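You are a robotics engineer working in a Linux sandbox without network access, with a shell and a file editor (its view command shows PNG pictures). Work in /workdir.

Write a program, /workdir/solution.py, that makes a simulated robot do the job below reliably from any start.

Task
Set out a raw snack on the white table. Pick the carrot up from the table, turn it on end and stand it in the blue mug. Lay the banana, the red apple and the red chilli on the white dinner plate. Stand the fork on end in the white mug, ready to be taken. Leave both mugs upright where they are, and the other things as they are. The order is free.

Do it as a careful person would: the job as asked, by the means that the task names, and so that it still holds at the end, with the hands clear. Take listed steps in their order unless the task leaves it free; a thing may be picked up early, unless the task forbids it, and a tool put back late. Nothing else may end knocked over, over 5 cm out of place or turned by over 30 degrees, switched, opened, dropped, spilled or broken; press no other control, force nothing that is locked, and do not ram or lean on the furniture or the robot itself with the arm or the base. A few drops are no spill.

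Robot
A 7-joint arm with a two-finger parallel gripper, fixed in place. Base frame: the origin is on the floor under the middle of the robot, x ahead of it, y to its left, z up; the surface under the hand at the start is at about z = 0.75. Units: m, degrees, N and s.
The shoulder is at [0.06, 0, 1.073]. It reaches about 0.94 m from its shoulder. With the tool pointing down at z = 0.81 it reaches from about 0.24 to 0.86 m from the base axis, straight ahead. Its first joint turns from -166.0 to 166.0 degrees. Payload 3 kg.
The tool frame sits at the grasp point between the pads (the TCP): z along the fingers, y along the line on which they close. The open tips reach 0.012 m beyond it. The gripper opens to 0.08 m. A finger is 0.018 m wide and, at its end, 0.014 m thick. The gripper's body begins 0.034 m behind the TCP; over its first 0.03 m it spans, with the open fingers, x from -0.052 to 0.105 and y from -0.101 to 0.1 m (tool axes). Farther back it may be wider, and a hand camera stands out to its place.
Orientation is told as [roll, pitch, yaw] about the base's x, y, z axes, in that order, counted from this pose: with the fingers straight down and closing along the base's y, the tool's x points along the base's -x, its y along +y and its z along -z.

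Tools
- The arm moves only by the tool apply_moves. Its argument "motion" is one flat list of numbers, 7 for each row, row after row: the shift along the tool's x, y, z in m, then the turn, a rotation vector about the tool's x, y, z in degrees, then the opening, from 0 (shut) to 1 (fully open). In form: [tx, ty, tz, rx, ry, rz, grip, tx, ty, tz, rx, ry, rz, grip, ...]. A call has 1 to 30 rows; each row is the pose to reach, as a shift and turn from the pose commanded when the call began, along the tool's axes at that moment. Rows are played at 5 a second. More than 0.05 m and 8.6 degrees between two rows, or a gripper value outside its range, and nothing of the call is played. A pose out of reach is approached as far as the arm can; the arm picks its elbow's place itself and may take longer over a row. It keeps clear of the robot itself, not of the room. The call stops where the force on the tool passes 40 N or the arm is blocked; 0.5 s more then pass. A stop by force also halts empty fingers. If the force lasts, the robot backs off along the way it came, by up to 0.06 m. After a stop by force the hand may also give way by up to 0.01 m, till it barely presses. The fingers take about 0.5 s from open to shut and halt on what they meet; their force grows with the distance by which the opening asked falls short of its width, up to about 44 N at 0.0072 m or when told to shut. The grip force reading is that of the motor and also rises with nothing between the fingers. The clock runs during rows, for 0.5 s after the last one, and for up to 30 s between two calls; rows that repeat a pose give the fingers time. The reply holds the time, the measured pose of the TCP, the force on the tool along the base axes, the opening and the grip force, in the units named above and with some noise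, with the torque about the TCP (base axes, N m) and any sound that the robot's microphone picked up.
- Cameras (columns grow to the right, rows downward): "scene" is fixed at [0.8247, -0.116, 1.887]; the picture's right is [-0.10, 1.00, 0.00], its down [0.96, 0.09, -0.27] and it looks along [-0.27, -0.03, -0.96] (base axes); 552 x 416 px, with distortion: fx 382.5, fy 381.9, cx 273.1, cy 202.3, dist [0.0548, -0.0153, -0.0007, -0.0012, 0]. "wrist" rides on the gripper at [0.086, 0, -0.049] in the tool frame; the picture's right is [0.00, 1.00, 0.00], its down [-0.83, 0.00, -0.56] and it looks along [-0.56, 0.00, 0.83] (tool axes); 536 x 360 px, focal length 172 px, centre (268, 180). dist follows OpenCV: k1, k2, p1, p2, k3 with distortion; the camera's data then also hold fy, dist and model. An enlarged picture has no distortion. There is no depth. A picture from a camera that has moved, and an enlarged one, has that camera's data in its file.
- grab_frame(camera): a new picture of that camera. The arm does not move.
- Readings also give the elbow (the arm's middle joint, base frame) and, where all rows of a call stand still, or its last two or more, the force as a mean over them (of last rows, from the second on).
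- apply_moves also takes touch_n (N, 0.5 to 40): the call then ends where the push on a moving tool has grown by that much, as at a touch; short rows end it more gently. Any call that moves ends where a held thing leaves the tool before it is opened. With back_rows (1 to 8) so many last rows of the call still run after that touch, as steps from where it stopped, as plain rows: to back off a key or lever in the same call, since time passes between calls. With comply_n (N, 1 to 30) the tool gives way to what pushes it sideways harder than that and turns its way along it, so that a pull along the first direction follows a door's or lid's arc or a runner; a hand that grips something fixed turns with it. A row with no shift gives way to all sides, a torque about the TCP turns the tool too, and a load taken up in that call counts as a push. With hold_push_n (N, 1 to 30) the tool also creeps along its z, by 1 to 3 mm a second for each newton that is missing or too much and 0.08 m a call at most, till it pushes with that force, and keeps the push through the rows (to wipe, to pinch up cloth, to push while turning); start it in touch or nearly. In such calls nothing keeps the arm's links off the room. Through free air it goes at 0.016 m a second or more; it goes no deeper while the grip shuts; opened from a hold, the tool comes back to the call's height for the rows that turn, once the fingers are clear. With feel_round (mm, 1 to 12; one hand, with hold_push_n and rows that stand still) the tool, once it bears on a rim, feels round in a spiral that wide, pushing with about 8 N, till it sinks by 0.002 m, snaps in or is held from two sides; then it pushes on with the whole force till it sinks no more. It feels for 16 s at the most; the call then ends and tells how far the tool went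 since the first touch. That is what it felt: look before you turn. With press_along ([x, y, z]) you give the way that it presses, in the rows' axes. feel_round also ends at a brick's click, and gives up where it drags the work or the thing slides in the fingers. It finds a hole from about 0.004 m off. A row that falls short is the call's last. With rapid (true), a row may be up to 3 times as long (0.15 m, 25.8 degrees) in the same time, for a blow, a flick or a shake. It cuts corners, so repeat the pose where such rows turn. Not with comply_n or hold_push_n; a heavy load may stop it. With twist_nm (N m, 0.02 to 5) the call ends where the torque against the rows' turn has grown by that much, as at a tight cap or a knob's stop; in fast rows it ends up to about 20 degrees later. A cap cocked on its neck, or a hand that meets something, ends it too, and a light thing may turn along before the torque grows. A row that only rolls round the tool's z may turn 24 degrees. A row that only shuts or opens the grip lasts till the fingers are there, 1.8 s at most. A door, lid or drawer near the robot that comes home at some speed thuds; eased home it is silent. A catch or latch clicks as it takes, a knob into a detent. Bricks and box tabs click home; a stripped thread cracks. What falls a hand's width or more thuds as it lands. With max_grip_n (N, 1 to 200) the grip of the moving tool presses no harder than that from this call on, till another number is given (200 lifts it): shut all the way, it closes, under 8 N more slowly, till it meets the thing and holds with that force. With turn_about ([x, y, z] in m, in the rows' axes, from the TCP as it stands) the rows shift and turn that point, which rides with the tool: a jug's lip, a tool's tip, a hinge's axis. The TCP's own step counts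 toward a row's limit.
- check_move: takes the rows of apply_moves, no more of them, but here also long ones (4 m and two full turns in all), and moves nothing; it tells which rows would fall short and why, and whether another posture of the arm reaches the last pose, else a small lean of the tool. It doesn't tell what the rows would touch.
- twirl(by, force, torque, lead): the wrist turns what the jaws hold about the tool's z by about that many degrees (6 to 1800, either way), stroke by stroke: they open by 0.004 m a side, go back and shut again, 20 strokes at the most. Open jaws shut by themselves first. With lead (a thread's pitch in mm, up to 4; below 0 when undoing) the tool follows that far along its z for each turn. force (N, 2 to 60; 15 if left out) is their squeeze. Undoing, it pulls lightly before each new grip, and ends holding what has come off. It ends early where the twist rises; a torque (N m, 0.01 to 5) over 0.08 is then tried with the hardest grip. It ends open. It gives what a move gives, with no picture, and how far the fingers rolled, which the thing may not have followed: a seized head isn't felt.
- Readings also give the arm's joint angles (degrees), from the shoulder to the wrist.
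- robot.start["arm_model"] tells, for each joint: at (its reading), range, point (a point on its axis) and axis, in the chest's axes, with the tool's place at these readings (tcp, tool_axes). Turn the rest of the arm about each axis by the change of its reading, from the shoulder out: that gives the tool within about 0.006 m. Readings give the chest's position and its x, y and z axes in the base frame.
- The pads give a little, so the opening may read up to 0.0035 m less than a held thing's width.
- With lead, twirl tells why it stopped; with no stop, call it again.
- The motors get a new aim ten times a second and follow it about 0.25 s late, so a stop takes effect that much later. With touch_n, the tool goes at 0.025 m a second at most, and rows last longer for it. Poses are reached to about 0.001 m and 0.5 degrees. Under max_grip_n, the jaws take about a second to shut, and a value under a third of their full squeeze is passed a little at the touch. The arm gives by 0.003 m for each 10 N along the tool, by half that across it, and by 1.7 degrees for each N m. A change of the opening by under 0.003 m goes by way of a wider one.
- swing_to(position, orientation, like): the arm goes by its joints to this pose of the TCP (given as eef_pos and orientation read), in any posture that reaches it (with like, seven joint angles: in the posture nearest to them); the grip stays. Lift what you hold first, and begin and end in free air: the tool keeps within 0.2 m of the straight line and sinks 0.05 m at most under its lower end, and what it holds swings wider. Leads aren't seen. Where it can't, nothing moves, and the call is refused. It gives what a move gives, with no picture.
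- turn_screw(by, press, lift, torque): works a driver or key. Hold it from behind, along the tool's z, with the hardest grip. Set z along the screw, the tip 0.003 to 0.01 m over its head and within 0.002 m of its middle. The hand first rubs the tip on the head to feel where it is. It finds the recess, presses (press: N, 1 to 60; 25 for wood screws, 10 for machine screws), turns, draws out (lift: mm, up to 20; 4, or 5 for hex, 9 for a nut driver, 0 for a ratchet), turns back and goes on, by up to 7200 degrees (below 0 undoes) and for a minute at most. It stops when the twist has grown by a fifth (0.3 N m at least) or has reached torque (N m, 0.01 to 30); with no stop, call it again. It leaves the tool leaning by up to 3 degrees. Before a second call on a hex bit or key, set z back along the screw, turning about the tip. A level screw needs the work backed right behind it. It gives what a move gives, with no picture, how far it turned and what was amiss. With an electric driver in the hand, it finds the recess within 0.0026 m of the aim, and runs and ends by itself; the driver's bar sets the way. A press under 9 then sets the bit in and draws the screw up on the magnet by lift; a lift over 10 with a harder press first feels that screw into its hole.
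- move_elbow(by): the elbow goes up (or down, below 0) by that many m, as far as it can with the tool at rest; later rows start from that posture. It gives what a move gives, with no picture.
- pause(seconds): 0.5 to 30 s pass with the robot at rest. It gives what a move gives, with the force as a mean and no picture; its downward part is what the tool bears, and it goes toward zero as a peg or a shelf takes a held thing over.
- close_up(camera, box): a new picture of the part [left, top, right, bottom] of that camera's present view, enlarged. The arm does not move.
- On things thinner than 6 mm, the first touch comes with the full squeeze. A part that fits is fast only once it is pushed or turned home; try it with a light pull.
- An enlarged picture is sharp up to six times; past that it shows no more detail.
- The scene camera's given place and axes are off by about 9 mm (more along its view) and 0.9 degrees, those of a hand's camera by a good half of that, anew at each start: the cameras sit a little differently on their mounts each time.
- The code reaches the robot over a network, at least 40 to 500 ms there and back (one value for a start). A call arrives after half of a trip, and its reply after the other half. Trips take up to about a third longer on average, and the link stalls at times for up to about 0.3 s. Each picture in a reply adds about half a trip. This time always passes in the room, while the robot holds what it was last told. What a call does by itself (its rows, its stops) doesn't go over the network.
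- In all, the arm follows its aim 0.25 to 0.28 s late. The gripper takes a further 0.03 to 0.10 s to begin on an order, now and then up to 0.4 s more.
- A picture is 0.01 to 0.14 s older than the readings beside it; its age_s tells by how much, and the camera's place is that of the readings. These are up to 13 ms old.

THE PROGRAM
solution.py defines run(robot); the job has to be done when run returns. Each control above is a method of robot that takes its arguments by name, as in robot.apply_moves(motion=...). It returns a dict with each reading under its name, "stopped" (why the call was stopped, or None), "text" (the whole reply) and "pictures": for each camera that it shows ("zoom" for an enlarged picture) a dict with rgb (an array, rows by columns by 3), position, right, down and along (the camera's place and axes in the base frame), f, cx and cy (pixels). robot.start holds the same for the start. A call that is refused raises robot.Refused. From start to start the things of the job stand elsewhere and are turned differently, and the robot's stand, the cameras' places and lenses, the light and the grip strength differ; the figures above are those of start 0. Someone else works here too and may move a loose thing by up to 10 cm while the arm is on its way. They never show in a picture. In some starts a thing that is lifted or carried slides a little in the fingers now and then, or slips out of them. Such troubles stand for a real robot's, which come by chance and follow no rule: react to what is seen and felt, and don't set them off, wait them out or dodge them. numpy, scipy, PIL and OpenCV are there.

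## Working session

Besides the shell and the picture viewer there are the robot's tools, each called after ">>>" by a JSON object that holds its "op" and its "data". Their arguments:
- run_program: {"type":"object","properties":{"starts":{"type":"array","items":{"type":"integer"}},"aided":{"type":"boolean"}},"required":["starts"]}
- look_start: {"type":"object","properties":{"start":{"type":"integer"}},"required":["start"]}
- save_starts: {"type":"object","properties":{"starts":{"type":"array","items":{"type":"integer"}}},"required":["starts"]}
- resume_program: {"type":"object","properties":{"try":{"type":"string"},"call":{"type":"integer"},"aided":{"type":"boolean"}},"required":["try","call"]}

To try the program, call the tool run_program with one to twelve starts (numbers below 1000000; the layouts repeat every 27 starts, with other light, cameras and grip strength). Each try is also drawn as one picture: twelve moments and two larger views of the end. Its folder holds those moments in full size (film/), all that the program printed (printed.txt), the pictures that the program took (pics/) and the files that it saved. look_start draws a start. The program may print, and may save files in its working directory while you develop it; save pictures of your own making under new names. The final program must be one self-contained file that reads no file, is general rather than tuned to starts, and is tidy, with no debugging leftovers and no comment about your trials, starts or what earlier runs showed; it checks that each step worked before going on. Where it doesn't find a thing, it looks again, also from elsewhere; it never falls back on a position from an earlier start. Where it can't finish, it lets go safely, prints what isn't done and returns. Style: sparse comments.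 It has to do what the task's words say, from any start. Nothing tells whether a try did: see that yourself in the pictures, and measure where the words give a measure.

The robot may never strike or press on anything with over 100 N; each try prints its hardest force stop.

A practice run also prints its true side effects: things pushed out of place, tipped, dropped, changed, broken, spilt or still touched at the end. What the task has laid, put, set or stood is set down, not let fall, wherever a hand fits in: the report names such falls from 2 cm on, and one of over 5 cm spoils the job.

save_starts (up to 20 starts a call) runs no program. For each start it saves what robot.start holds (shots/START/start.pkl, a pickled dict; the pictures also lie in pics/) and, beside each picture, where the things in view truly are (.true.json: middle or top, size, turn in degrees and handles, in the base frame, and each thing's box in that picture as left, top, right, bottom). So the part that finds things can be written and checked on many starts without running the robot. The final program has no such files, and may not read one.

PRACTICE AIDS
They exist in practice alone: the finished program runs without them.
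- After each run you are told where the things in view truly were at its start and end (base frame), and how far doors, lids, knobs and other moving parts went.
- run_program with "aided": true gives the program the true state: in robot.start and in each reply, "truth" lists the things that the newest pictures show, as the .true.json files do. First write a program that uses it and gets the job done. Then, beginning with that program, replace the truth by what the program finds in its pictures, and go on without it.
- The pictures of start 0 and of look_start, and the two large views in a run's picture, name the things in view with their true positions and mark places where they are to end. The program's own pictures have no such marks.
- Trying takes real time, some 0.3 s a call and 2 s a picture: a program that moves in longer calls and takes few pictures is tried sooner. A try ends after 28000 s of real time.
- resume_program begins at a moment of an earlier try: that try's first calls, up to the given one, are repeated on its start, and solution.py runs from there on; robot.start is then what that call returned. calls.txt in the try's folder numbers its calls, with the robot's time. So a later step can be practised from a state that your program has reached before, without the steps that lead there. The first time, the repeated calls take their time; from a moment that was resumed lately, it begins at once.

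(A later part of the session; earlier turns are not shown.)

View /workdir/view/a.png

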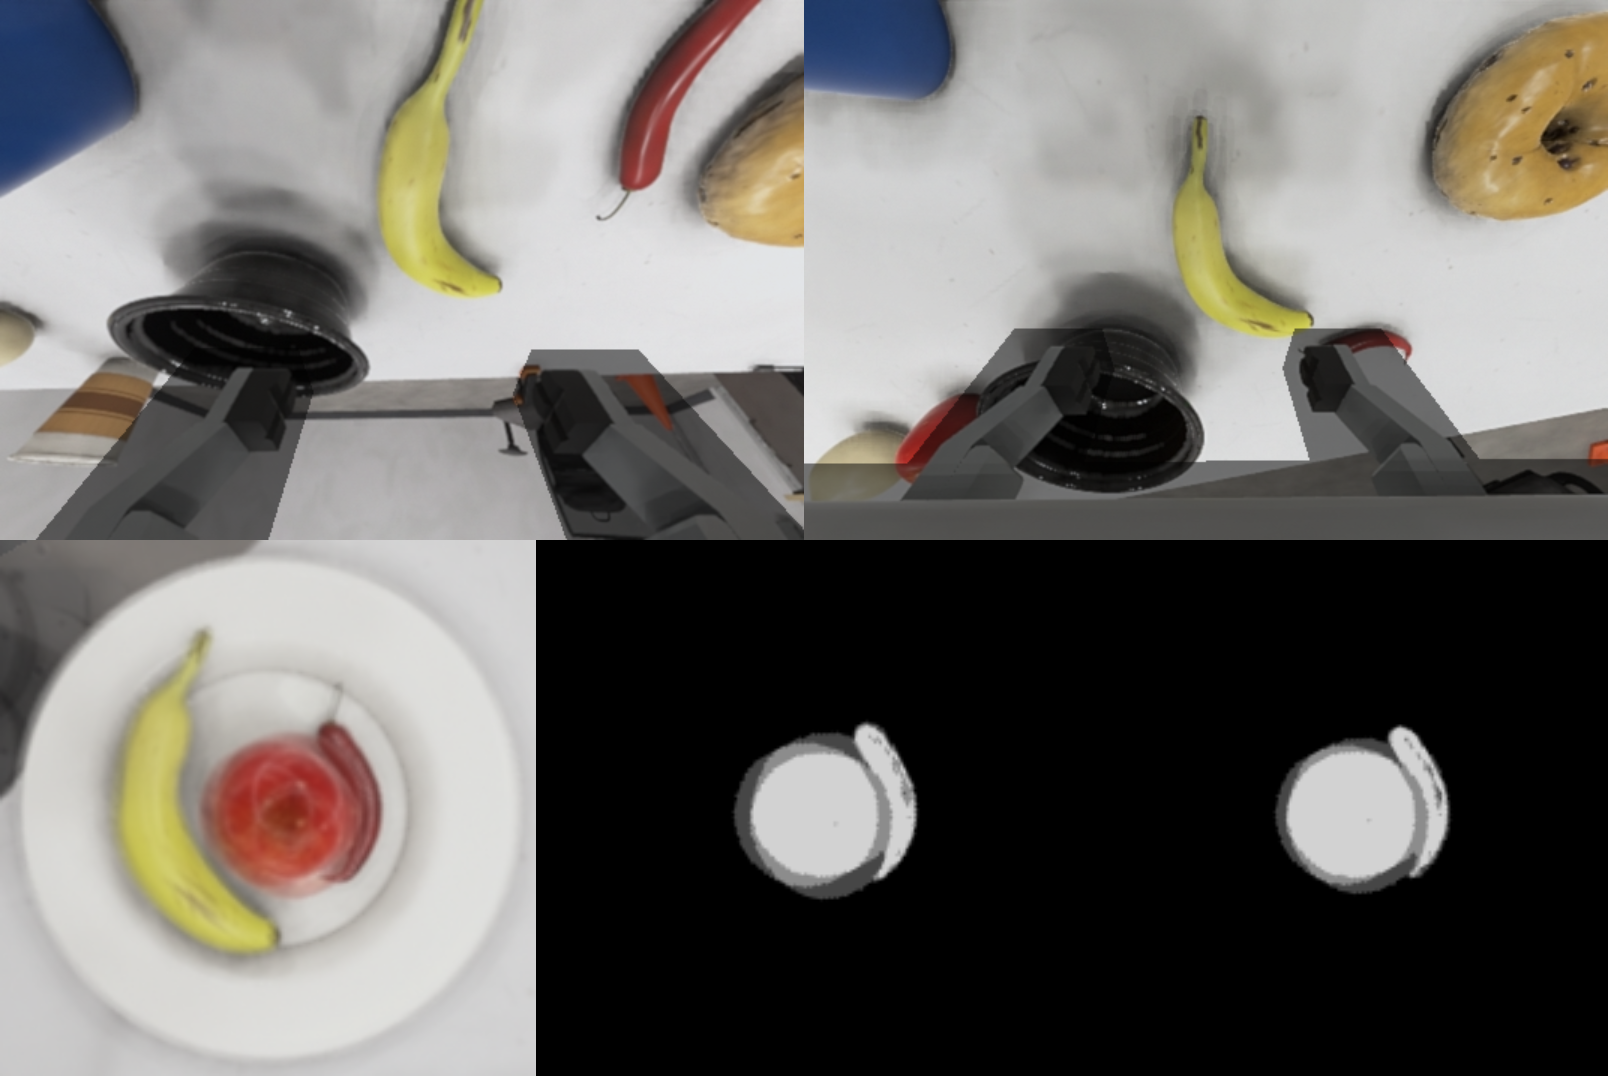

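```bash
cd /workdir && wc -l dev/p*.py && cat dev/build.sh && cat dev/p6_job.py
```

```text
  145 dev/p1_kin.py
  171 dev/p2_view.py
  411 dev/p3_find.py
  180 dev/p4_arm.py
  183 dev/p5_plan.py
  375 dev/p6_job.py
 1465 total
#!/bin/bash
cd /workdir
if [ "$1" = final ]; then cat dev/p[1-6]_*.py > solution.py
else (cat dev/p[1-6]_*.py; echo; echo "_HOOKS = r'''"; cat dev/hooks.py; echo "'''"; cat dev/debug.py) > solution.py; fi
python3 -c "import ast;ast.parse(open('/workdir/solution.py').read())"; wc -l solution.py


# ---------------------------------------------------------------- the job

GOALS = {"banana": "plate", "chilli": "plate", "apple": "plate", "carrot": "blue mug", "fork": "white mug"}
NAMES = ["plate", "blue mug", "white mug", *GOALS]
SQUEEZE = {"banana": 25, "chilli": 20, "apple": 30, "carrot": 40, "fork": 40}
# Wide views: the camera's place (outward, to the left, over the table), the hand's turn and its tilt.
SURVEY = np.array([[0, 0, 0.38, 0, 34], [0.06, 0.05, 0.38, -60, 34], [-0.06, 0.05, 0.42, -60, 4],
                   [0.05, -0.07, 0.38, 60, 4], [-0.05, -0.05, 0.42, 60, 34]])
SCAN_BOX, SCAN_HEIGHT = [89, 0, 447, 240], 0.39
SCAN_TILT = 23.0  # from the tool's z to the middle of the scan box
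SCAN_STEPS = 0.06 * turn(UP, np.array([90.0, 210, 330]))[:, :, 0]
STANDING_TOP = {"blue mug": 0.18, "white mug": 0.205}
AWKWARD = 20  # a way into a mug that costs more is tried only after the thing has been laid more handily
TRIES = 6


def load_of(thing, grasp):
    """A held thing's balls in the tool frame."""
    return np.column_stack([(thing.spine - grasp.p) @ grasp.squared, thing.radii])


class Table:
    """What is known of the things on the table."""

    def __init__(self):
        self.known, self.last_seen, self.clutter = {}, {}, {}
        self.standing = set()  # mugs in which something stands

    def floor(self, points):
        return self.known["plate"].floor(points) if "plate" in self.known else np.full(points.shape[:-1], TABLE)

    def tall_posts(self):
        posts = [[*self.known[mug].centre[:2], 0.075, TABLE + STANDING_TOP[mug], 0] for mug in self.standing]
        return np.array(posts).reshape(-1, 5)

    def ceiling(self, balls):
        """How high the underside of each ball has to stay while the arm travels."""
        level = np.full(balls.shape[:-1], CLEAR)
        for x, y, core, top, _ in self.tall_posts():
            level = np.where(apart(balls, [x, y]) < balls[..., 3] + core + 0.03, np.maximum(level, top + 0.025), level)
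        return level

    def posts(self, near, without):
        things = [thing.posts() for name, thing in self.known.items() if name != without]
        return np.vstack([self.clutter[near], self.tall_posts(), *things])

    def in_place(self, name):
        if GOALS[name] != "plate":
            return GOALS[name] in self.standing
        if name not in self.known or "plate" not in self.known:
            return False
        thing, middle = self.known[name], self.known["plate"].centre
        return apart(thing.centre, middle) < 0.085 and apart(thing.spine, middle).max() < PLATE_RADIUS

    def record(self, thing):
        self.known[thing.name], self.last_seen[thing.name] = thing, thing.centre

    def spot(self, sight, name):
        """Find a thing in a sight, and note it."""
        found = sight.find(name)
        if name in self.standing and any(apart(xy, self.known[name].centre) < 0.01 for xy in sight.mugs()):
            found = self.known[name]  # what stands in it may hide its colour and its handle
        if isinstance(found, Thing):
            found = found.shifted((np.median(self.floor(found.spine)) - TABLE) * UP)
        if found:
            self.record(found)
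        return found

    def study(self, sight, name):
        """Take in a scan that was aimed at one thing, with what is in it and round it; that thing, or None."""
        found = self.spot(sight, name)
        if found is None:
            return None
        for other in NAMES:
            old = self.known.get(other)
            if GOALS.get(other) == name == "plate":
                if not self.spot(sight, other) and self.in_place(other):
                    del self.known[other]
            elif GOALS.get(other) == name:
                self.standing.discard(name)
                if sight.standing(other, found):
                    self.standing.add(name)
            elif old and other not in (name, "fork") and apart(old.centre, found.centre) < 0.2:
                new = self.spot(sight, other)
                if new and other not in GOALS and apart(new.centre, old.centre) < 0.012:
                    self.record(old)
        clutter, own = sight.clutter(), np.vstack([thing.posts() for thing in self.known.values()])
        self.clutter[name] = clutter[~(apart(clutter[:, None], own[None]) < own[:, 2] + own[:, 4] + 0.006).any(1)]
        return found


class Job:
    def __init__(self, robot):
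        self.robot, self.table = robot, Table()
        self.arm = Arm(robot, self.table.ceiling)
        self.planner = Planner(self.arm.model, self.table.floor)
        scene = robot.start["pictures"]["scene"]
        position, along = np.array(scene["position"]), np.array(scene["along"])
        self.middle = position + along * (TABLE - position[2]) / along[2]
        self.sight = self.just_scanned = self.doubted = None
        self.fallen, self.laid_aside = set(), Counter()

    def survey(self):
        """Take wide views of the table, calibrate the hand camera with them, and note what they show."""
        arm, facing = self.arm, turn(UP, heading(self.middle))
        for out, twist in ((0.55, 90), (0.5, 60), (0.48, 30)):
            centre, views = facing @ [out, 0, TABLE], []
            R = facing @ turn(UP, twist + SURVEY[:, 3]) @ TOOL_DOWN @ turn(Y, SURVEY[:, 4])
            p = centre + SURVEY[:, :3] @ facing.T - R @ CAMERA_PLACE
            for pose in zip(p, R, arm.model.inverse(p, R)[0]):
                with suppress(Trouble):
                    arm.travel(*pose)
                    views.append(arm.look())
            offset = mount_offset(views, centre) if len(views) > 3 else None
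            if offset is not None:
                break
        else:
            raise Trouble("the hand camera could not be calibrated")
        arm.camera_offset = offset
        for view in views:
            view.correct(offset)
        sight = Sight(views, self.middle, wide=True)
        for name in NAMES:
            self.table.spot(sight, name)

    def scan(self, xy):
        """Three views from above a place, with the hand turned the easiest way; None if the arm cannot get there."""
        arm = self.arm
        yaw, lean = combinations(np.arange(0.0, 360, 30), [0.0, 12, 24, 36])
        leaning = turn(np.cross(at_height(xy - arm.model.shoulder, 0), UP), lean)
        R = leaning @ turn(UP, yaw) @ TOOL_DOWN @ turn(Y, SCAN_TILT)
        gaze = R @ turn(Y, -SCAN_TILT)[:, 2]
        p = at_height(xy, TABLE) + gaze * SCAN_HEIGHT / gaze[:, 2:] - R @ CAMERA_PLACE
        if len(arm.load):
            p += 0.14 * unit(at_height(R[:, :, 1], 0))  # to see past the load
        q, strain = map(np.array, zip(*[arm.model.inverse(p + step, R) for step in SCAN_STEPS]))
        cost = lean / 8 + strain.mean(0) + np.abs(q[0] - arm.q).max(1) / 100 + np.ptp(q, axis=0).max(1) / 50
        k, views = cost.argmin(), []
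        try:
            arm.travel(p[k] + SCAN_STEPS[0], R[k], q[0, k])
        except Trouble:
            return arm.check_load()
        for step in SCAN_STEPS:
            if views:
                arm.line(p[k] + step)
            views.append(arm.look(SCAN_BOX))
        return Sight(views, xy)

    def scene(self, side):
        """The scene camera's view with the arm out of the way."""
        R = turn(UP, np.array([np.clip(heading(self.middle) + 85 * side, -100, 100)]))
        p, R = R @ [0.42, 0, TABLE + 0.38], R @ TOOL_DOWN
        with suppress(Trouble):
            self.arm.travel(p[0], R[0], self.arm.model.inverse(p, R)[0][0])
        height, width = self.robot.start["pictures"]["scene"]["rgb"].shape[:2]
        picture = self.robot.close_up(camera="scene", box=[0, 0, width, height])["pictures"]["zoom"]
        return Sight([View(picture)], self.middle, wide=True)

    def guesses(self, name):
        """Places to look for a thing, the likeliest first."""
        last = self.table.last_seen.get(name)
        if last is not None:
            yield last
        for side in (-1, 1) if heading(self.middle) > 0 else (1, -1):
            thing = self.scene(side).find(name)
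            if thing:
                yield thing.centre
        out, bearing = combinations([0.42, 0.72], heading(self.middle) + np.array([-48, -24, 0, 24, 48]))
        places = out[:, None] * turn(UP, bearing)[:, :, 0]
        yield from places[np.argsort(apart(places, self.middle if last is None else last))]

    def locate(self, name):
        """Find a thing in a scan from right above it."""
        if self.just_scanned == name:
            return self.table.known[name]
        self.just_scanned = None
        for xy in self.guesses(name):
            for _ in range(3):
                self.sight = self.scan(xy)
                found = self.sight and self.table.study(self.sight, name)
                if not found:
                    break
                if apart(found.centre, xy) < 0.07:
                    self.just_scanned = name
                    return found
                xy = found.centre
        raise Trouble(f"the {name} is nowhere to be seen")

    def ending(self, thing, grasps, goal):
        """The best of some grasps, with the hand's pose for setting the thing down at its goal, or else nearby."""
        posts = self.table.posts(goal.name if goal else thing.name, thing.name)
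        if goal is None:
            spots = self.planner.spots_on_table(thing, self.sight, posts)
        elif goal.name == "plate":
            spare_middle = thing.name != "apple" and not self.table.in_place("apple")
            spots = self.planner.spots_on_plate(thing, goal, posts, spare_middle)
        else:
            spots = self.planner.spots_in_mug(thing, goal)
        return self.planner.pair(thing, grasps, spots, posts)

    def plan(self, thing, goal):
        """The cheapest move of a thing; its goal is None where it had better be laid more handily first."""
        def move(thing, goal, extra=0.0):
            grasps = self.planner.grasps(thing, isinstance(goal, Mug), self.table.posts(thing.name, thing.name))
            end = self.ending(thing, grasps, goal)
            return [Move(end.cost + extra, thing, grasps[end.grasp], goal, end)] if end else []

        moves = move(thing, goal)
        if thing.name == "carrot":
            moves += move(thing.reversed(), goal, AWKWARD)  # on its tip it leans more
        if isinstance(goal, Mug) and all(m.cost > AWKWARD for m in moves):
            moves += move(thing, None, AWKWARD / 2 * (1 + self.laid_aside[thing.name]))
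        if not moves:
            raise Trouble("no way was found to move it")
        return min(moves, key=lambda m: m.cost)

    def drift(self, thing, grasp):
        """How far the thing lies to the side of the planned grasp, as the hand sees it; None if it has moved."""
        sight, axis = Sight([self.arm.look()], thing.centre), unit(thing.spine[-1] - thing.spine[0])
        if thing.name == "fork":
            score, seen = sight.fork_near((thing.spine[0] + thing.spine[-1])[:2] / 2, heading(axis))
            seen = seen if score > 0.6 else None
        else:
            seen = sight.find(thing.name)
        if seen is None or apart(seen.centre, thing.centre) > 0.03:
            return None
        if np.linalg.norm(np.cross(unit(seen.spine[-1] - seen.spine[0]), axis)) > 0.2:
            return None
        side = unit(at_height(grasp.R[:, 1], 0))
        shift = (seen.centre - thing.centre) @ side
        return side * shift if abs(shift) < 0.008 else None

    def doubt(self, thing):
        """Break off for a fresh scan, unless such a scan has already shown the thing at this same place."""
        before, self.doubted = self.doubted, thing.centre
        if before is None or apart(before, thing.centre) > 0.005:
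            raise Trouble("it is not where it was")

    def pick(self, thing, grasp):
        arm, name = self.arm, thing.name
        arm.travel(grasp.p + HOVER * UP, grasp.R, grasp.q)
        shift = self.drift(thing, grasp)
        if shift is None:
            self.doubt(thing)
        p = grasp.p + shift if name == "apple" and shift is not None else grasp.p
        arm.grip(grasp.opening)
        arm.follow(p + np.outer([HOVER - 0.02, 0], UP), np.array([grasp.R] * 2), 0.01, touch_n=4)
        if not arm.stopped and 0.0015 < np.linalg.norm(arm.p - p) < 0.008:
            arm.line(arm.aim[0] + p - arm.p, touch_n=4)
        if np.linalg.norm(arm.p - p) > 0.004:
            self.planner.failures.append((grasp.p, grasp.R))
            raise Trouble("the hand met something on its way down")
        if name != "apple" and not lies_there(arm.look(), thing):
            self.doubt(thing)
        arm.grip(0, max_grip_n=SQUEEZE[name])
        if not 0.6 * grasp.width < arm.width < 1.3 * grasp.width + 0.004:
            raise Trouble("the fingers did not get hold of it")
        arm.load = load_of(thing, grasp)
        del self.table.known[name]
        arm.line(p + HOVER * UP, 0.02)
        arm.check_load()

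    def look_ahead(self, goal, end):
        """A view of the plate or mug, from close to it and from where the load does not hide it."""
        arm, p, q = self.arm, end.p + HOVER * UP, end.q
        if isinstance(goal, Mug):
            side, back = unit(at_height(end.R[:, 1], 0)), -unit(at_height(end.R[:, 2], 0))
            ps = p + np.array([[0.12, 0.09], [-0.12, 0.09], [0.16, 0.0], [-0.16, 0.0]]) @ [side, back]
            qs, ok = arm.model.refine(ps, np.array([end.R] * 4), np.array([q] * 4))
            k = np.argmin(np.where(ok, arm.model.strain(qs), 99) + [0, 0, 1, 1] + apart(ps, arm.p))
            p, q = ps[k], qs[k]
        arm.travel(p, end.R, q)
        return arm.look()

    def carry(self, move):
        """Bring the load over its goal, wherever that now is and however it now sits; the pose for setting it down."""
        (_, thing, grasp, goal, end), arm = move, self.arm
        for _ in range(3 if goal else 0):
            view, before = self.look_ahead(goal, end), goal
            slip = slip_in_hand(view, arm.load) if thing.name == "carrot" else None
            if slip:
                squared = grasp.squared @ slip[0].T
                grasp = Options(**{**vars(grasp), "p": grasp.p - squared @ slip[1], "squared": squared})
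                arm.load = load_of(thing, grasp)
            if not stands_there(view, goal):
                goal, self.just_scanned = self.locate(goal.name), None
            if slip or goal is not before:
                end = self.ending(thing, grasp[None], goal)
                if end is None or end.cost > move.end.cost + AWKWARD:
                    raise Trouble("it cannot be set down with this hold")
            if apart(before.centre, goal.centre) < 0.005:
                break
        arm.travel(end.p + HOVER * UP, end.R, end.q)
        return end

    def lower(self, p, slack):
        """Go down to a pose, and up to `slack` lower, until the load bears; tells how far above it the hand stopped."""
        arm = self.arm
        arm.line(p + 0.025 * UP, 0.01, touch_n=2.5)
        if not arm.stopped:
            arm.line(p - slack * UP, 0.002, touch_n=1.5)
        if arm.p[2] > p[2] + 0.01:
            arm.check_load()
        return arm.p[2] - p[2]

    def lay(self, thing, end):
        arm = self.arm
        tips = placed(fingers(arm.width + 0.016), end.p, end.R)
        if self.lower(end.p, min(0.012, (tips[:, 2] - self.table.floor(tips)).min() - 0.001)) > 0.02:
            raise Trouble("it met something on its way down")
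        self.table.record(Thing(thing.name, placed(arm.load, arm.p, arm.R)[:, :3], thing.radii))
        self.fallen.discard(thing.name)
        arm.release()

    def stand(self, thing, mug, end):
        if self.lower(end.p, 0.012) > 0.025:
            raise Trouble("it met something on its way into the mug")
        self.table.standing.add(mug.name)
        self.table.last_seen[thing.name] = self.arm.p
        self.arm.release()

    def bring(self, name, goal):
        thing = self.locate(name)
        self.just_scanned = None
        move = self.plan(thing, goal)
        self.laid_aside[name] += move.goal is None
        try:
            self.pick(move.thing, move.grasp)
            end = self.carry(move)
            if isinstance(move.goal, Mug):
                self.stand(move.thing, goal, end)
            else:
                self.lay(move.thing, end)
        except (Trouble, self.robot.Refused) as trouble:
            print(f"{name}: {trouble}")
            self.let_go(move.thing, move.grasp)

    def let_go(self, thing, grasp):
        """After trouble: lay a held thing back where it came from, and clear the table with an open hand."""
        arm = self.arm
        try:
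            if arm.holding():
                arm.line(arm.cleared(arm.p, arm.R), 0.02)
                arm.travel(grasp.p + HOVER * UP, grasp.R, grasp.q)
                return self.lay(thing, grasp)
        except (Trouble, self.robot.Refused) as trouble:
            print(f"{thing.name}: {trouble}")
        if len(arm.load):
            self.fallen.add(thing.name)
            self.table.last_seen[thing.name] = placed(arm.load, arm.p, arm.R)[:, :3].mean(0)
        arm.release()

    def settle(self, name):
        """Bring a thing to its place, until a scan of that place shows it there; what fell on the plate is laid anew."""
        for tries_left in range(TRIES, -1, -1):
            goal = self.locate(GOALS[name])
            if not tries_left or self.table.in_place(name) and (name not in self.fallen or isinstance(goal, Mug)):
                break
            self.bring(name, goal)

    def run(self):
        steps = [self.survey, partial(self.locate, "white mug"), partial(self.locate, "blue mug")]
        for step in steps + [partial(self.settle, name) for name in GOALS] * 2:
            try:
                step()
            except (Trouble, self.robot.Refused) as trouble:
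                print(f"Put off: {trouble}")
        left = [name for name in GOALS if not self.table.in_place(name)]
        print("Not done: " + ", ".join(left) if left else "The snack is set out.")


def run(robot):
    Job(robot).run()
```

```bash
cd /workdir && cat dev/p3_find.py
```

```text
# ---------------------------------------------------------------- finding things

MUG_RADIUS, MUG_BORE, MUG_HEIGHT, MUG_FLOOR = 0.039, 0.034, 0.095, 0.010
PLATE_RADIUS = 0.134
PLATE_PROFILE = ([0.068, 0.084, 0.099, 0.114, 0.134], [0.0065, 0.0155, 0.0215, 0.0235, 0.025])
APPLE_RADIUS, APPLE_HEIGHT = 0.0375, 0.066
BOWL, CUP = (0.0855, 0.07), (0.04, 0.105)  # rim radius and height
# Stations from the tines' points to the handle's end: distance, half width, height as it lies.
FORK = np.array([[0.0, 0.012, 0.027, 0.037, 0.057, 0.077, 0.097, 0.127, 0.157, 0.195],
                 [0.011, 0.0115, 0.012, 0.0125, 0.012, 0.005, 0.0035, 0.0043, 0.0053, 0.005],
                 [0.021, 0.011, 0.003, 0.003, 0.010, 0.014, 0.012, 0.008, 0.004, 0.003]])
# Hue range in degrees and least saturation.
TINTS = {"warm": (-25, 26, 0.33), "yellow": (48, 70, 0.26), "brown": (26, 70, 0.15), "blue": (-155, -120, 0.22)}
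# Tint, hue range, length range and range of the greatest radius.
PRODUCE = {"banana": ("yellow", (50, 66), (0.12, 0.24), (0.012, 0.026)),
           "carrot": ("warm", (10.5, 23), (0.125, 0.2), (0.011, 0.022)),
           "chilli": ("warm", (-15, 10), (0.055, 0.13), (0.005, 0.014))}


class Thing:
    """A loose thing as a chain of balls."""

    def __init__(self, name, spine, radii):
        self.name, self.spine, self.radii = name, np.array(spine, float), np.array(radii, float)
        self.centre = np.average(self.spine, 0, self.radii ** 2)
        self.along = np.linalg.norm(self.spine - self.spine[0], axis=1)
        self.thickness = np.minimum(self.radii, 0.002) if name == "fork" else self.radii

    def posts(self):
        """Upright, rounded cylinders that enclose it: x, y, core radius, core top, rounding."""
        return np.column_stack([self.spine[:, :2], self.radii - self.thickness, self.spine[:, 2], self.thickness])

    def shifted(self, shift):
        return Thing(self.name, self.spine + shift, self.radii)

    def reversed(self):
        return Thing(self.name, self.spine[::-1], self.radii[::-1])


class Mug:
    def __init__(self, name, xy, handle):
        self.name, self.centre, self.handle = name, at_height(xy, TABLE + MUG_HEIGHT), handle

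    def posts(self):
        grip = [[*(self.centre + self.handle * r)[:2], 0.006, TABLE + top, 0.005]
                for r, top in ((0.047, 0.085), (0.058, 0.083), (0.069, 0.075))]
        return np.array([[*self.centre[:2], MUG_RADIUS, self.centre[2], 0.001]] + grip)


class Plate:
    name = "plate"

    def __init__(self, xy):
        self.centre = at_height(xy, TABLE + PLATE_PROFILE[1][-1])

    def posts(self):
        return np.zeros((0, 5))

    def floor(self, points):
        """Height of the plate, or of the table beside it, under these points."""
        return TABLE + np.interp(apart(points, self.centre), *PLATE_PROFILE, right=0.0)


def tinted(view, tint):
    hue, saturation, value = cv2.split(cv2.cvtColor(blur(view.rgb, 0.6), cv2.COLOR_RGB2HSV))
    if tint == "dark":
        return np.float32(value < 0.45)
    low, high, least = TINTS[tint]
    return np.float32((wrap(hue) > low) & (wrap(hue) < high) & (saturation > least) & (value > 0.2))


def components(mask, least):
    labels, _ = ndimage.label(mask)
    return [labels == k + 1 for k in np.flatnonzero(np.bincount(labels.ravel())[1:] >= least)]


def summit(score, cell):
    """A peak's place between the cells."""
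    i, j = np.clip(cell, 1, len(score) - 2)
    lines = score[i - 1:i + 2, j], score[i, j - 1:j + 2]
    return np.array([i, j]) + [np.clip((a - c) / (2 * (a - 2 * b + c) - 1e-9), -1, 1) for a, b, c in lines]


def greyness(rgb):
    """Brightness of what has no colour, and 0 elsewhere."""
    return np.where(np.ptp(rgb, axis=2) < 0.2, rgb.mean(2), 0).astype(np.float32)


def crispness(rgb):
    """Near 1 at sharp edges and fine marks, near 0 on plain ground and in soft shadows."""
    grey = rgb.mean(2)
    slope = np.linalg.norm(gradient(blur(grey, 0.6) - blur(grey, 2.0)), axis=-1)
    return blur(slope / (slope + 0.02), 0.7)


def fork_points(places, angles, s, sides):
    """Points at stations along a lying fork and at offsets to its side, for each middle and heading."""
    local = np.array([[s - FORK[0, -1] / 2, side] for side in sides])
    spots = places[:, None, None] + np.moveaxis(turn(UP, angles)[:, None, :2, :2] @ local, 2, -1)
    return at_height(spots, TABLE + np.interp(s, FORK[0], FORK[2]))


def fork_edges(read, places, angles):
    """How well the fork's outline runs along sharp edges, with none just beside it or past its ends."""
    s = np.arange(-0.0145, 0.21, 0.003)
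    half, within = np.interp(s, FORK[0], FORK[1]), (s > 0) & (s < FORK[0, -1])
    values, _ = read(fork_points(places, angles, s, [-0.85 * half, 0.85 * half, -half - 0.0035, half + 0.0035]))
    return ((values[:, :2] - values[:, 2:]).sum(1) * np.where(within, 1, -2)).mean(1)


def fork_fit(read, places, angles, spacing=0.004):
    """How well a wide head and a narrow handle stand out from plain flanks, and end where they should."""
    s = np.arange(-0.018, 0.214, spacing)
    half = np.interp(s, FORK[0], FORK[1])
    sides = [k * half + d for k, d in ((-0.7, 0), (0, 0), (0.7, 0), (-1, -0.003), (1, 0.003), (-1, -0.01), (1, 0.01))]
    values, seen = read(fork_points(places, angles, s, sides))
    inside, near, far, seen = values[:, :3], values[:, 3:5], values[:, 5:], seen.all(1, keepdims=True)

    def mean(terms, part=True):
        """Mean over the seen stations of a part; a part that is mostly unseen counts for less."""
        return (terms * seen * part).sum(2) / np.maximum((seen * part).sum(2), 0.7 * np.sum(part & np.isfinite(s)))

    contrast = np.minimum(np.abs(inside[:, :, None] - far[:, None]).min(2) / 0.14, 1)
    contrast *= np.clip((inside.min(1, keepdims=True) - 0.1) / 0.2, 0, 1)
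    head = mean(contrast, (s > 0) & (s < 0.062)).min(1)
    handle = mean(contrast, (s > 0.075) & (s < FORK[0, -1])).mean(1)
    beyond = mean(contrast, (s < 0) | (s > FORK[0, -1])).mean(1)
    rough = mean(np.minimum(np.abs(near - far) / 0.3, 1)).mean(1)
    dim = np.maximum(mean(0.72 - far).mean(1), 0)
    return 0.6 * np.minimum(head, handle) + 0.4 * np.maximum(head, handle) - 0.4 * beyond - 0.7 * rough - 2 * dim


def overlap(view, marks, spine, radii, counted=True):
    """How well a chain of balls covers the marked pixels of a view and no others, from 0 to 1."""
    cover = view.cover(spine[:, None] + radii[:, None, None] * SPHERE)
    return np.count_nonzero(cover & marks & counted) / max(np.count_nonzero((cover | marks) & counted), 1)


def lies_there(view, thing):
    """Whether a view from close by, which may show only a part of a long thing, fits it better than if it had slid along."""
    shifts, axis = np.arange(-0.1, 0.101, 0.005), unit(at_height(thing.spine[-1] - thing.spine[0], 0))
    if thing.name == "fork":
        along, across, swing = combinations(shifts, np.linspace(-0.004, 0.004, 9), np.linspace(-3, 3, 7))
        places = (thing.spine[0] + thing.spine[-1]) / 2 + np.outer(along, axis) + np.outer(across, np.cross(UP, axis))
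        marks = crispness(view.rgb) * view.usable
        scores = fork_edges(partial(view.read, marks), places[:, :2], heading(axis) + swing).reshape(len(shifts), -1).max(1)
    else:
        marks, sideways = tinted(view, PRODUCE[thing.name][0]) > 0, np.outer([-0.005, 0, 0.005], np.cross(UP, axis))
        scores = np.array([max(overlap(view, marks, thing.spine + shift * axis + side, thing.radii, view.usable > 0)
                               for side in sideways) for shift in shifts])
    return scores[np.abs(shifts) < 0.011].max() > max(scores.max() - 0.12, 0.25)


def slip_in_hand(view, load):
    """How a held carrot has swung round the closing line and slid: a turn and a shift in the tool frame, or None."""
    p, R = view.tool()
    labels, _ = ndimage.label(tinted(view, "warm"))
    marks = (labels > 0) & np.isin(labels, labels[view.cover(p + 0.008 * SPHERE[None])])
    axis = unit(load[-1, :3] - load[0, :3])

    def motion(swing, along, deeper):
        return turn(Y, swing), turn(Y, swing) @ axis * along + deeper * UP

    def fit(slip):
        swing, shift = motion(*slip)
        return overlap(view, marks, p + (load[:, :3] @ swing.T + shift) @ R.T, load[:, 3]) - np.abs(slip) @ [0.0005, 1, 2]

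    slip = max(np.column_stack(combinations(np.arange(-60.0, 61, 6), np.arange(-0.04, 0.041, 0.01), [0.0])), key=fit)
    for step in (1, 0.5, 0.5):
        slip = max(slip + step * np.column_stack(combinations([-4, 0, 4], [-0.005, 0, 0.005], [-0.004, 0, 0.004])), key=fit)
    return motion(*slip) if fit(slip) > max(fit(np.zeros(3)) + 0.05, 0.6) else None


class Sight:
    """What one or more views show of a square of the table."""

    def __init__(self, views, centre, wide=False):
        self.views, self.wide, self.masks = views, wide, {}
        self.grid = Grid(centre, 0.7, 0.002) if wide else Grid(centre, 0.27, 0.0015)

    def layers(self, z, tint=None):
        if tint and tint not in self.masks:
            self.masks[tint] = [tinted(v, tint) for v in self.views]
        images = self.masks[tint] if tint else [None] * len(self.views)
        flats, seen = zip(*[v.flat(self.grid, z, i) for v, i in zip(self.views, images)])
        return np.array(flats), np.array(seen)

    def share(self, z, tint):
        flats, seen = self.layers(z, tint)
        return (flats * seen).sum(0) / np.maximum(seen.sum(0), 1)

    def merged(self, z):
        flats, seen = self.layers(z)
        return (flats * seen[..., None]).sum(0) / np.maximum(seen.sum(0), 1)[..., None]

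    def find(self, name):
        if name in PRODUCE:
            return self.produce(name)
        if name.endswith("mug"):
            return self.mug(name)
        return {"plate": self.plate, "apple": self.apple, "fork": self.fork}[name]()

    def hue(self, mask, z):
        flats, seen = self.layers(z)
        colour = np.median(flats[seen & mask], 0)
        return wrap(cv2.cvtColor(colour[None, None], cv2.COLOR_RGB2HSV)[0, 0, 0])

    def whole(self, mask, z):
        """Whether a patch lies in full view, not cut off by the edge of what is seen."""
        seen = np.pad(self.layers(z, "warm")[1].any(0)[1:-1, 1:-1], 1)
        return seen[grow(mask, 2)].all()

    def balls(self, z):
        warm = ndimage.binary_fill_holes(self.share(z, "warm") > 0.5)
        return cv2.morphologyEx(warm.astype(np.uint8), cv2.MORPH_OPEN, disc(0.024 / self.grid.step)) > 0

    def apple(self):
        z = TABLE + APPLE_HEIGHT / 2 + 0.003
        for patch in components(self.balls(z), np.pi * (0.028 / self.grid.step) ** 2):
            radius = self.grid.step * np.sqrt(patch.sum() / np.pi)
            if radius < 0.048 and self.hue(patch, z) < 13 and self.whole(patch, z):
                xy = self.grid.xy(np.argwhere(patch).mean(0))
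                return Thing("apple", [at_height(xy, TABLE + APPLE_HEIGHT / 2)], [APPLE_RADIUS])
        return None

    def produce(self, name):
        """The banana, carrot or chilli, its spine running from the thicker end to the thinner."""
        tint, hues, lengths, radii = PRODUCE[name]
        z, step = TABLE + np.mean(radii) - 0.001, self.grid.step
        mask = self.share(z, tint) > 0.5
        if tint == "warm":
            mask &= ~grow(self.balls(z), 0.002 / step)
        mask = ndimage.binary_fill_holes(ndimage.binary_closing(mask, disc(0.002 / step)))
        for patch in sorted(components(mask, 4e-4 / step ** 2), key=np.sum, reverse=True):
            points, depth = self.grid.xy(np.argwhere(patch)), ndimage.distance_transform_edt(patch) * step
            along = points @ np.linalg.eigh(np.cov(points.T))[1][:, 1]
            if not (lengths[0] < np.ptp(along) < lengths[1] and radii[0] < depth.max() < radii[1]
                    and hues[0] < self.hue(patch, z) < hues[1] and self.whole(patch, z)):
                continue
            along = along if np.median(along) < (along.max() + along.min()) / 2 else -along
            stations = np.linspace(along.min() + 0.003, along.max() - 0.003, int(np.ptp(along) / 0.008))
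            spine = np.array([points[np.abs(along - s) < 0.004].mean(0) for s in stations])
            thick = np.maximum(ndimage.map_coordinates(depth, self.grid.cells(spine).T, order=1), 0.003)
            spine, thick = np.vstack([spine, spine[-1] + 0.006 * unit(spine[-1] - spine[-3])]), np.append(thick, 0.002)
            return Thing(name, at_height(spine, TABLE + thick), thick)
        return None

    def edge_field(self, z):
        """Direction of the edges at a height, as doubled angles, whatever their contrast."""
        flats, seen = self.layers(z)
        fields = []
        for flat, inside in zip(flats, seen):
            gx, gy = np.moveaxis(gradient(blur(flat, 0.0011 / self.grid.step)), -1, 0) * 0.001 / self.grid.step
            strength = (gx * gx + gy * gy).sum(2) + 3 * 0.004 ** 2
            fields.append(np.array([(gx * gx - gy * gy).sum(2), 2 * (gx * gy).sum(2)]) / strength * ~grow(~inside, 2))
        return np.float32(np.sum(fields, 0) / max(seen.sum(0).max(), 1))

    def rings(self, field, radius, width):
        """Places where the edges run round a circle of this radius, best first, with their scores."""
        ring = Grid([0, 0], self.grid.step * int((radius + 3 * width) / self.grid.step), self.grid.step).all()
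        weight = np.exp(-0.5 * ((np.linalg.norm(ring, axis=-1) - radius) / width) ** 2)
        angle = 2 * np.radians(heading(ring))
        score = sum(cv2.filter2D(f, -1, np.float32(k * weight / weight.sum()), borderType=cv2.BORDER_CONSTANT)
                    for f, k in zip(field, (np.cos(angle), np.sin(angle))))
        peaks = np.argwhere((score == ndimage.maximum_filter(score, int(0.05 / self.grid.step))) & (score > 0.1))
        return sorted(((score[tuple(c)], self.grid.xy(summit(score, c))) for c in peaks), key=lambda s: -s[0])

    def plate(self):
        rings = self.rings(self.edge_field(TABLE + PLATE_PROFILE[1][-1]), PLATE_RADIUS, 0.002)
        return Plate(rings[0][1]) if rings and rings[0][0] > 0.25 else None

    def around(self, image, xy, *radii):
        return self.grid.read(image, xy + np.multiply.outer(radii, turn(UP, np.arange(0.0, 360, 6))[:, :2, 0]))

    def hollows(self, radius, z):
        """Middles of bright rims of this size that run round a plain, darker hollow."""
        flat = self.merged(z)
        for score, xy in self.rings(self.edge_field(z), radius, 0.0022)[:12]:
            rim = self.around(flat, xy, radius - 0.001, radius, radius + 0.001).min(2).max(0)
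            inner = self.around(flat, xy, radius - 0.0055, radius - 0.0045).mean((0, 2))
            red, green, blue = np.moveaxis(self.around(flat, xy, 0.01, 0.02, 0.03), -1, 0)
            plain = np.mean((np.abs(green - blue) < 0.1) & (np.abs(red - green) < 0.2))
            if score > 0.45 and np.median(rim) > 0.62 and np.median(rim - inner) > 0.05 and plain > 0.45:
                yield xy

    def mugs(self):
        return self.hollows(MUG_RADIUS - 0.0025, TABLE + MUG_HEIGHT)

    def mug(self, name):
        z = TABLE + MUG_HEIGHT - 0.006
        blue = self.share(z, "blue")
        for xy in self.mugs():
            handle = self.handle(xy)
            wall = self.around(blue, xy, 0.039, 0.041, 0.043, 0.045)
            grip = self.grid.read(blue, xy + np.outer([0.048, 0.054, 0.06, 0.066], handle[:2])).mean()
            if wall.mean() < 0.7 and name == ("blue mug" if grip > 0.45 or wall.max(0).mean() > 0.08 else "white mug"):
                return Mug(name, xy, handle)
        return None

    def handle(self, xy):
        """The way that a mug's handle points: two parallel edges running outward."""
        angles = np.arange(0.0, 360, 3)
        out, side = combinations(np.arange(0.046, 0.068, 0.002), [-0.007, -0.006, 0.006, 0.007])
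        spots = xy + (turn(UP, angles)[:, :2, :2] @ np.array([out, side])).transpose(0, 2, 1)
        cos, sin = (self.grid.read(f, spots).mean(1) for f in self.edge_field(TABLE + 0.08))
        score = -cos * np.cos(np.radians(2 * angles)) - sin * np.sin(np.radians(2 * angles))
        return turn(UP, angles[ndimage.uniform_filter1d(score, 3, mode="wrap").argmax()])[:, 0]

    def fork(self):
        """A rough search on the level plane, then a close fit of the fork's shape in each view."""
        step, stride = self.grid.step, int(round(0.003 / self.grid.step))
        rough = blur(np.pad(greyness(self.merged(TABLE + 0.009))[1:-1, 1:-1], 1), 0.0016 / step)
        around = cv2.morphologyEx(rough, cv2.MORPH_CLOSE, disc(0.012 / step))
        likely = (around - rough > 0.05) & (around > 0.65) & (rough > 0.25)
        places = self.grid.xy(np.argwhere(likely[::stride, ::stride]) * stride)
        if not len(places):
            return None

        def on_plane(points):
            return self.grid.read(rough, points), self.grid.read(rough, points) > 0

        scores = np.array([fork_fit(on_plane, places, np.full(1, a), 0.0116) for a in np.arange(0.0, 360, 4)])
        left, fits = scores.max(0), []
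        while len(fits) < 5 and (not fits or left.max() > scores.max() - 0.15):
            k = left.argmax()
            left[apart(places, places[k]) < 0.02] = -9
            fits.append(self.fork_near(places[k], 4.0 * scores[:, k].argmax()))
        score, fork = max(fits, key=lambda fit: fit[0])
        return fork if score > (0.5 if self.wide else 0.76) else None

    def fork_near(self, xy, angle):
        """The fork that fits best near a middle and a heading, with its score."""
        def climb(fit, images, xy, angle):
            for reach in (1, 0.5, 0.25):
                along, across, swing = combinations(*[np.linspace(-r, r, n) * reach for r, n in ((0.016, 9), (0.004, 5), (2.5, 5))])
                tried = xy + np.column_stack([along, across]) @ turn(UP, angle)[:2, :2].T
                fits = [fit(partial(view.read, image), tried, angle + swing) for view, image in zip(self.views, images)]
                score = np.mean(sorted(fits, key=np.max)[len(fits) // 4:], 0)
                xy, angle = tried[score.argmax()], angle + swing[score.argmax()]
            return score.max(), xy, angle

        score, xy, angle = climb(fork_fit, [blur(greyness(view.rgb), 0.6) for view in self.views], xy, angle)
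        crisp = [crispness(view.rgb) for view in self.views]
        edges, xy, angle = climb(fork_edges, crisp, xy, angle)
        s = np.linspace(0, FORK[0, -1], 27)
        half = np.interp(s, FORK[0], FORK[1])
        lines = fork_points(xy[None], np.array([angle]), s, [0 * half, -0.7 * half, 0.7 * half])[0]
        tines = np.mean([view.read(marks, lines[:, 1:6])[0].mean(1).min() for view, marks in zip(self.views, crisp)])
        plain_head = 0 if self.wide else max(0.35 - tines, 0)
        coloured = np.mean([view.read(np.ptp(view.rgb, axis=2), lines[0])[0] > 0.25 for view in self.views])
        return score + edges - 2 * plain_head - 2 * max(coloured - 0.05, 0), Thing("fork", lines[0], half)

    def standing(self, name, mug):
        """Whether the carrot's colour or the fork's bright tines show deep in a mug."""
        out, bearing = combinations(np.arange(0.002, 0.019, 0.002), np.arange(0.0, 360, 10))
        points = at_height(mug.centre + out[:, None] * turn(UP, bearing)[:, :, 0], TABLE + MUG_FLOOR + 0.01)
        shares = []
        for view in self.views:
            streaks = cv2.morphologyEx(blur(view.rgb.mean(2), 0.6), cv2.MORPH_TOPHAT, disc(4))
            marks = tinted(view, "warm") if name == "carrot" else np.minimum(streaks / 0.1, 1)
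            shares.append(np.average(view.read(marks, points)[0], weights=out))
        return np.mean(shares) > 0.33

    def bare(self, points):
        """Whether plain, white table shows round these points."""
        flat = self.merged(TABLE)
        return self.grid.read(~grow((flat.min(2) < 0.68) | (np.ptp(flat, axis=2) > 0.15), 0.02 / self.grid.step), points)

    def clutter(self):
        """Posts for the bowl, the paper cup and whatever is coloured."""
        posts = [[*xy, CUP[0] + 0.002, TABLE + CUP[1], 0.003] for xy in self.hollows(CUP[0], TABLE + CUP[1])]
        dark = self.share(TABLE + BOWL[1], "dark")
        for score, xy in self.rings(self.edge_field(TABLE + BOWL[1] - 0.002), BOWL[0], 0.002)[:1]:
            if score > 0.3 and self.around(dark, xy, 0.06, 0.07, 0.08).mean() > 0.5:
                posts.append([*xy, BOWL[0] - 0.002, TABLE + BOWL[1] - 0.002, 0.003])
        for tint in ("brown", "warm", "blue"):
            posts += self.lumps(tint)
        return np.array(posts).reshape(-1, 5)

    def lumps(self, tint):
        """Posts for patches of a tint; each one is widest at the level where the views agree on its outline."""
        levels, step, posts = np.arange(0.002, 0.06, 0.003), self.grid.step, []
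        layers = [self.layers(TABLE + z, tint) for z in levels]
        votes = np.array([((flats > 0.5) & seen).sum(0) for flats, seen in layers])
        voters = np.array([seen.sum(0) for _, seen in layers])
        solid, claimed = (votes == voters) & (votes > 0), (votes > 0) & (voters > 1)
        core = cv2.morphologyEx(np.uint8((solid & claimed).any(0)), cv2.MORPH_OPEN, disc(0.005 / step))
        for patch in components(core, 3e-4 / step ** 2):
            near = grow(patch, 0.01 / step)
            k = np.argmax((solid & claimed)[:, near].sum(1) / np.maximum(claimed[:, near].sum(1), 1))
            labels, _ = ndimage.label(solid[k])
            outline = ndimage.binary_fill_holes(grow(np.isin(labels, labels[patch & solid[k]]), 0.003 / step))
            depth = ndimage.distance_transform_edt(outline) * step
            dome, left = min(levels[k] + 0.005, depth.max()), depth.copy()
            while left.max() > max(0.004, 0.5 * depth.max()):
                cell = np.unravel_index(left.argmax(), left.shape)
                rounding = min(dome, depth[cell])
                posts.append([*self.grid.xy(cell), depth[cell] - rounding, TABLE + levels[k] + 0.003, rounding])
                cv2.circle(left, cell[::-1], int(depth[cell] / step * 0.7), 0, -1)
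        return posts


def stands_there(view, goal):
    """Whether a view shows the rim of the plate or of a mug at its known place."""
    sight = Sight([view], goal.centre)
    radius = MUG_RADIUS - 0.0025 if isinstance(goal, Mug) else PLATE_RADIUS
    rings = sight.rings(sight.edge_field(goal.centre[2]), radius, 0.0025)
    near = [(score, xy) for score, xy in rings if apart(xy, goal.centre) < 0.07]
    return bool(near) and apart(near[0][1], goal.centre) < 0.01 and near[0][0] > 0.6 * rings[0][0]
```

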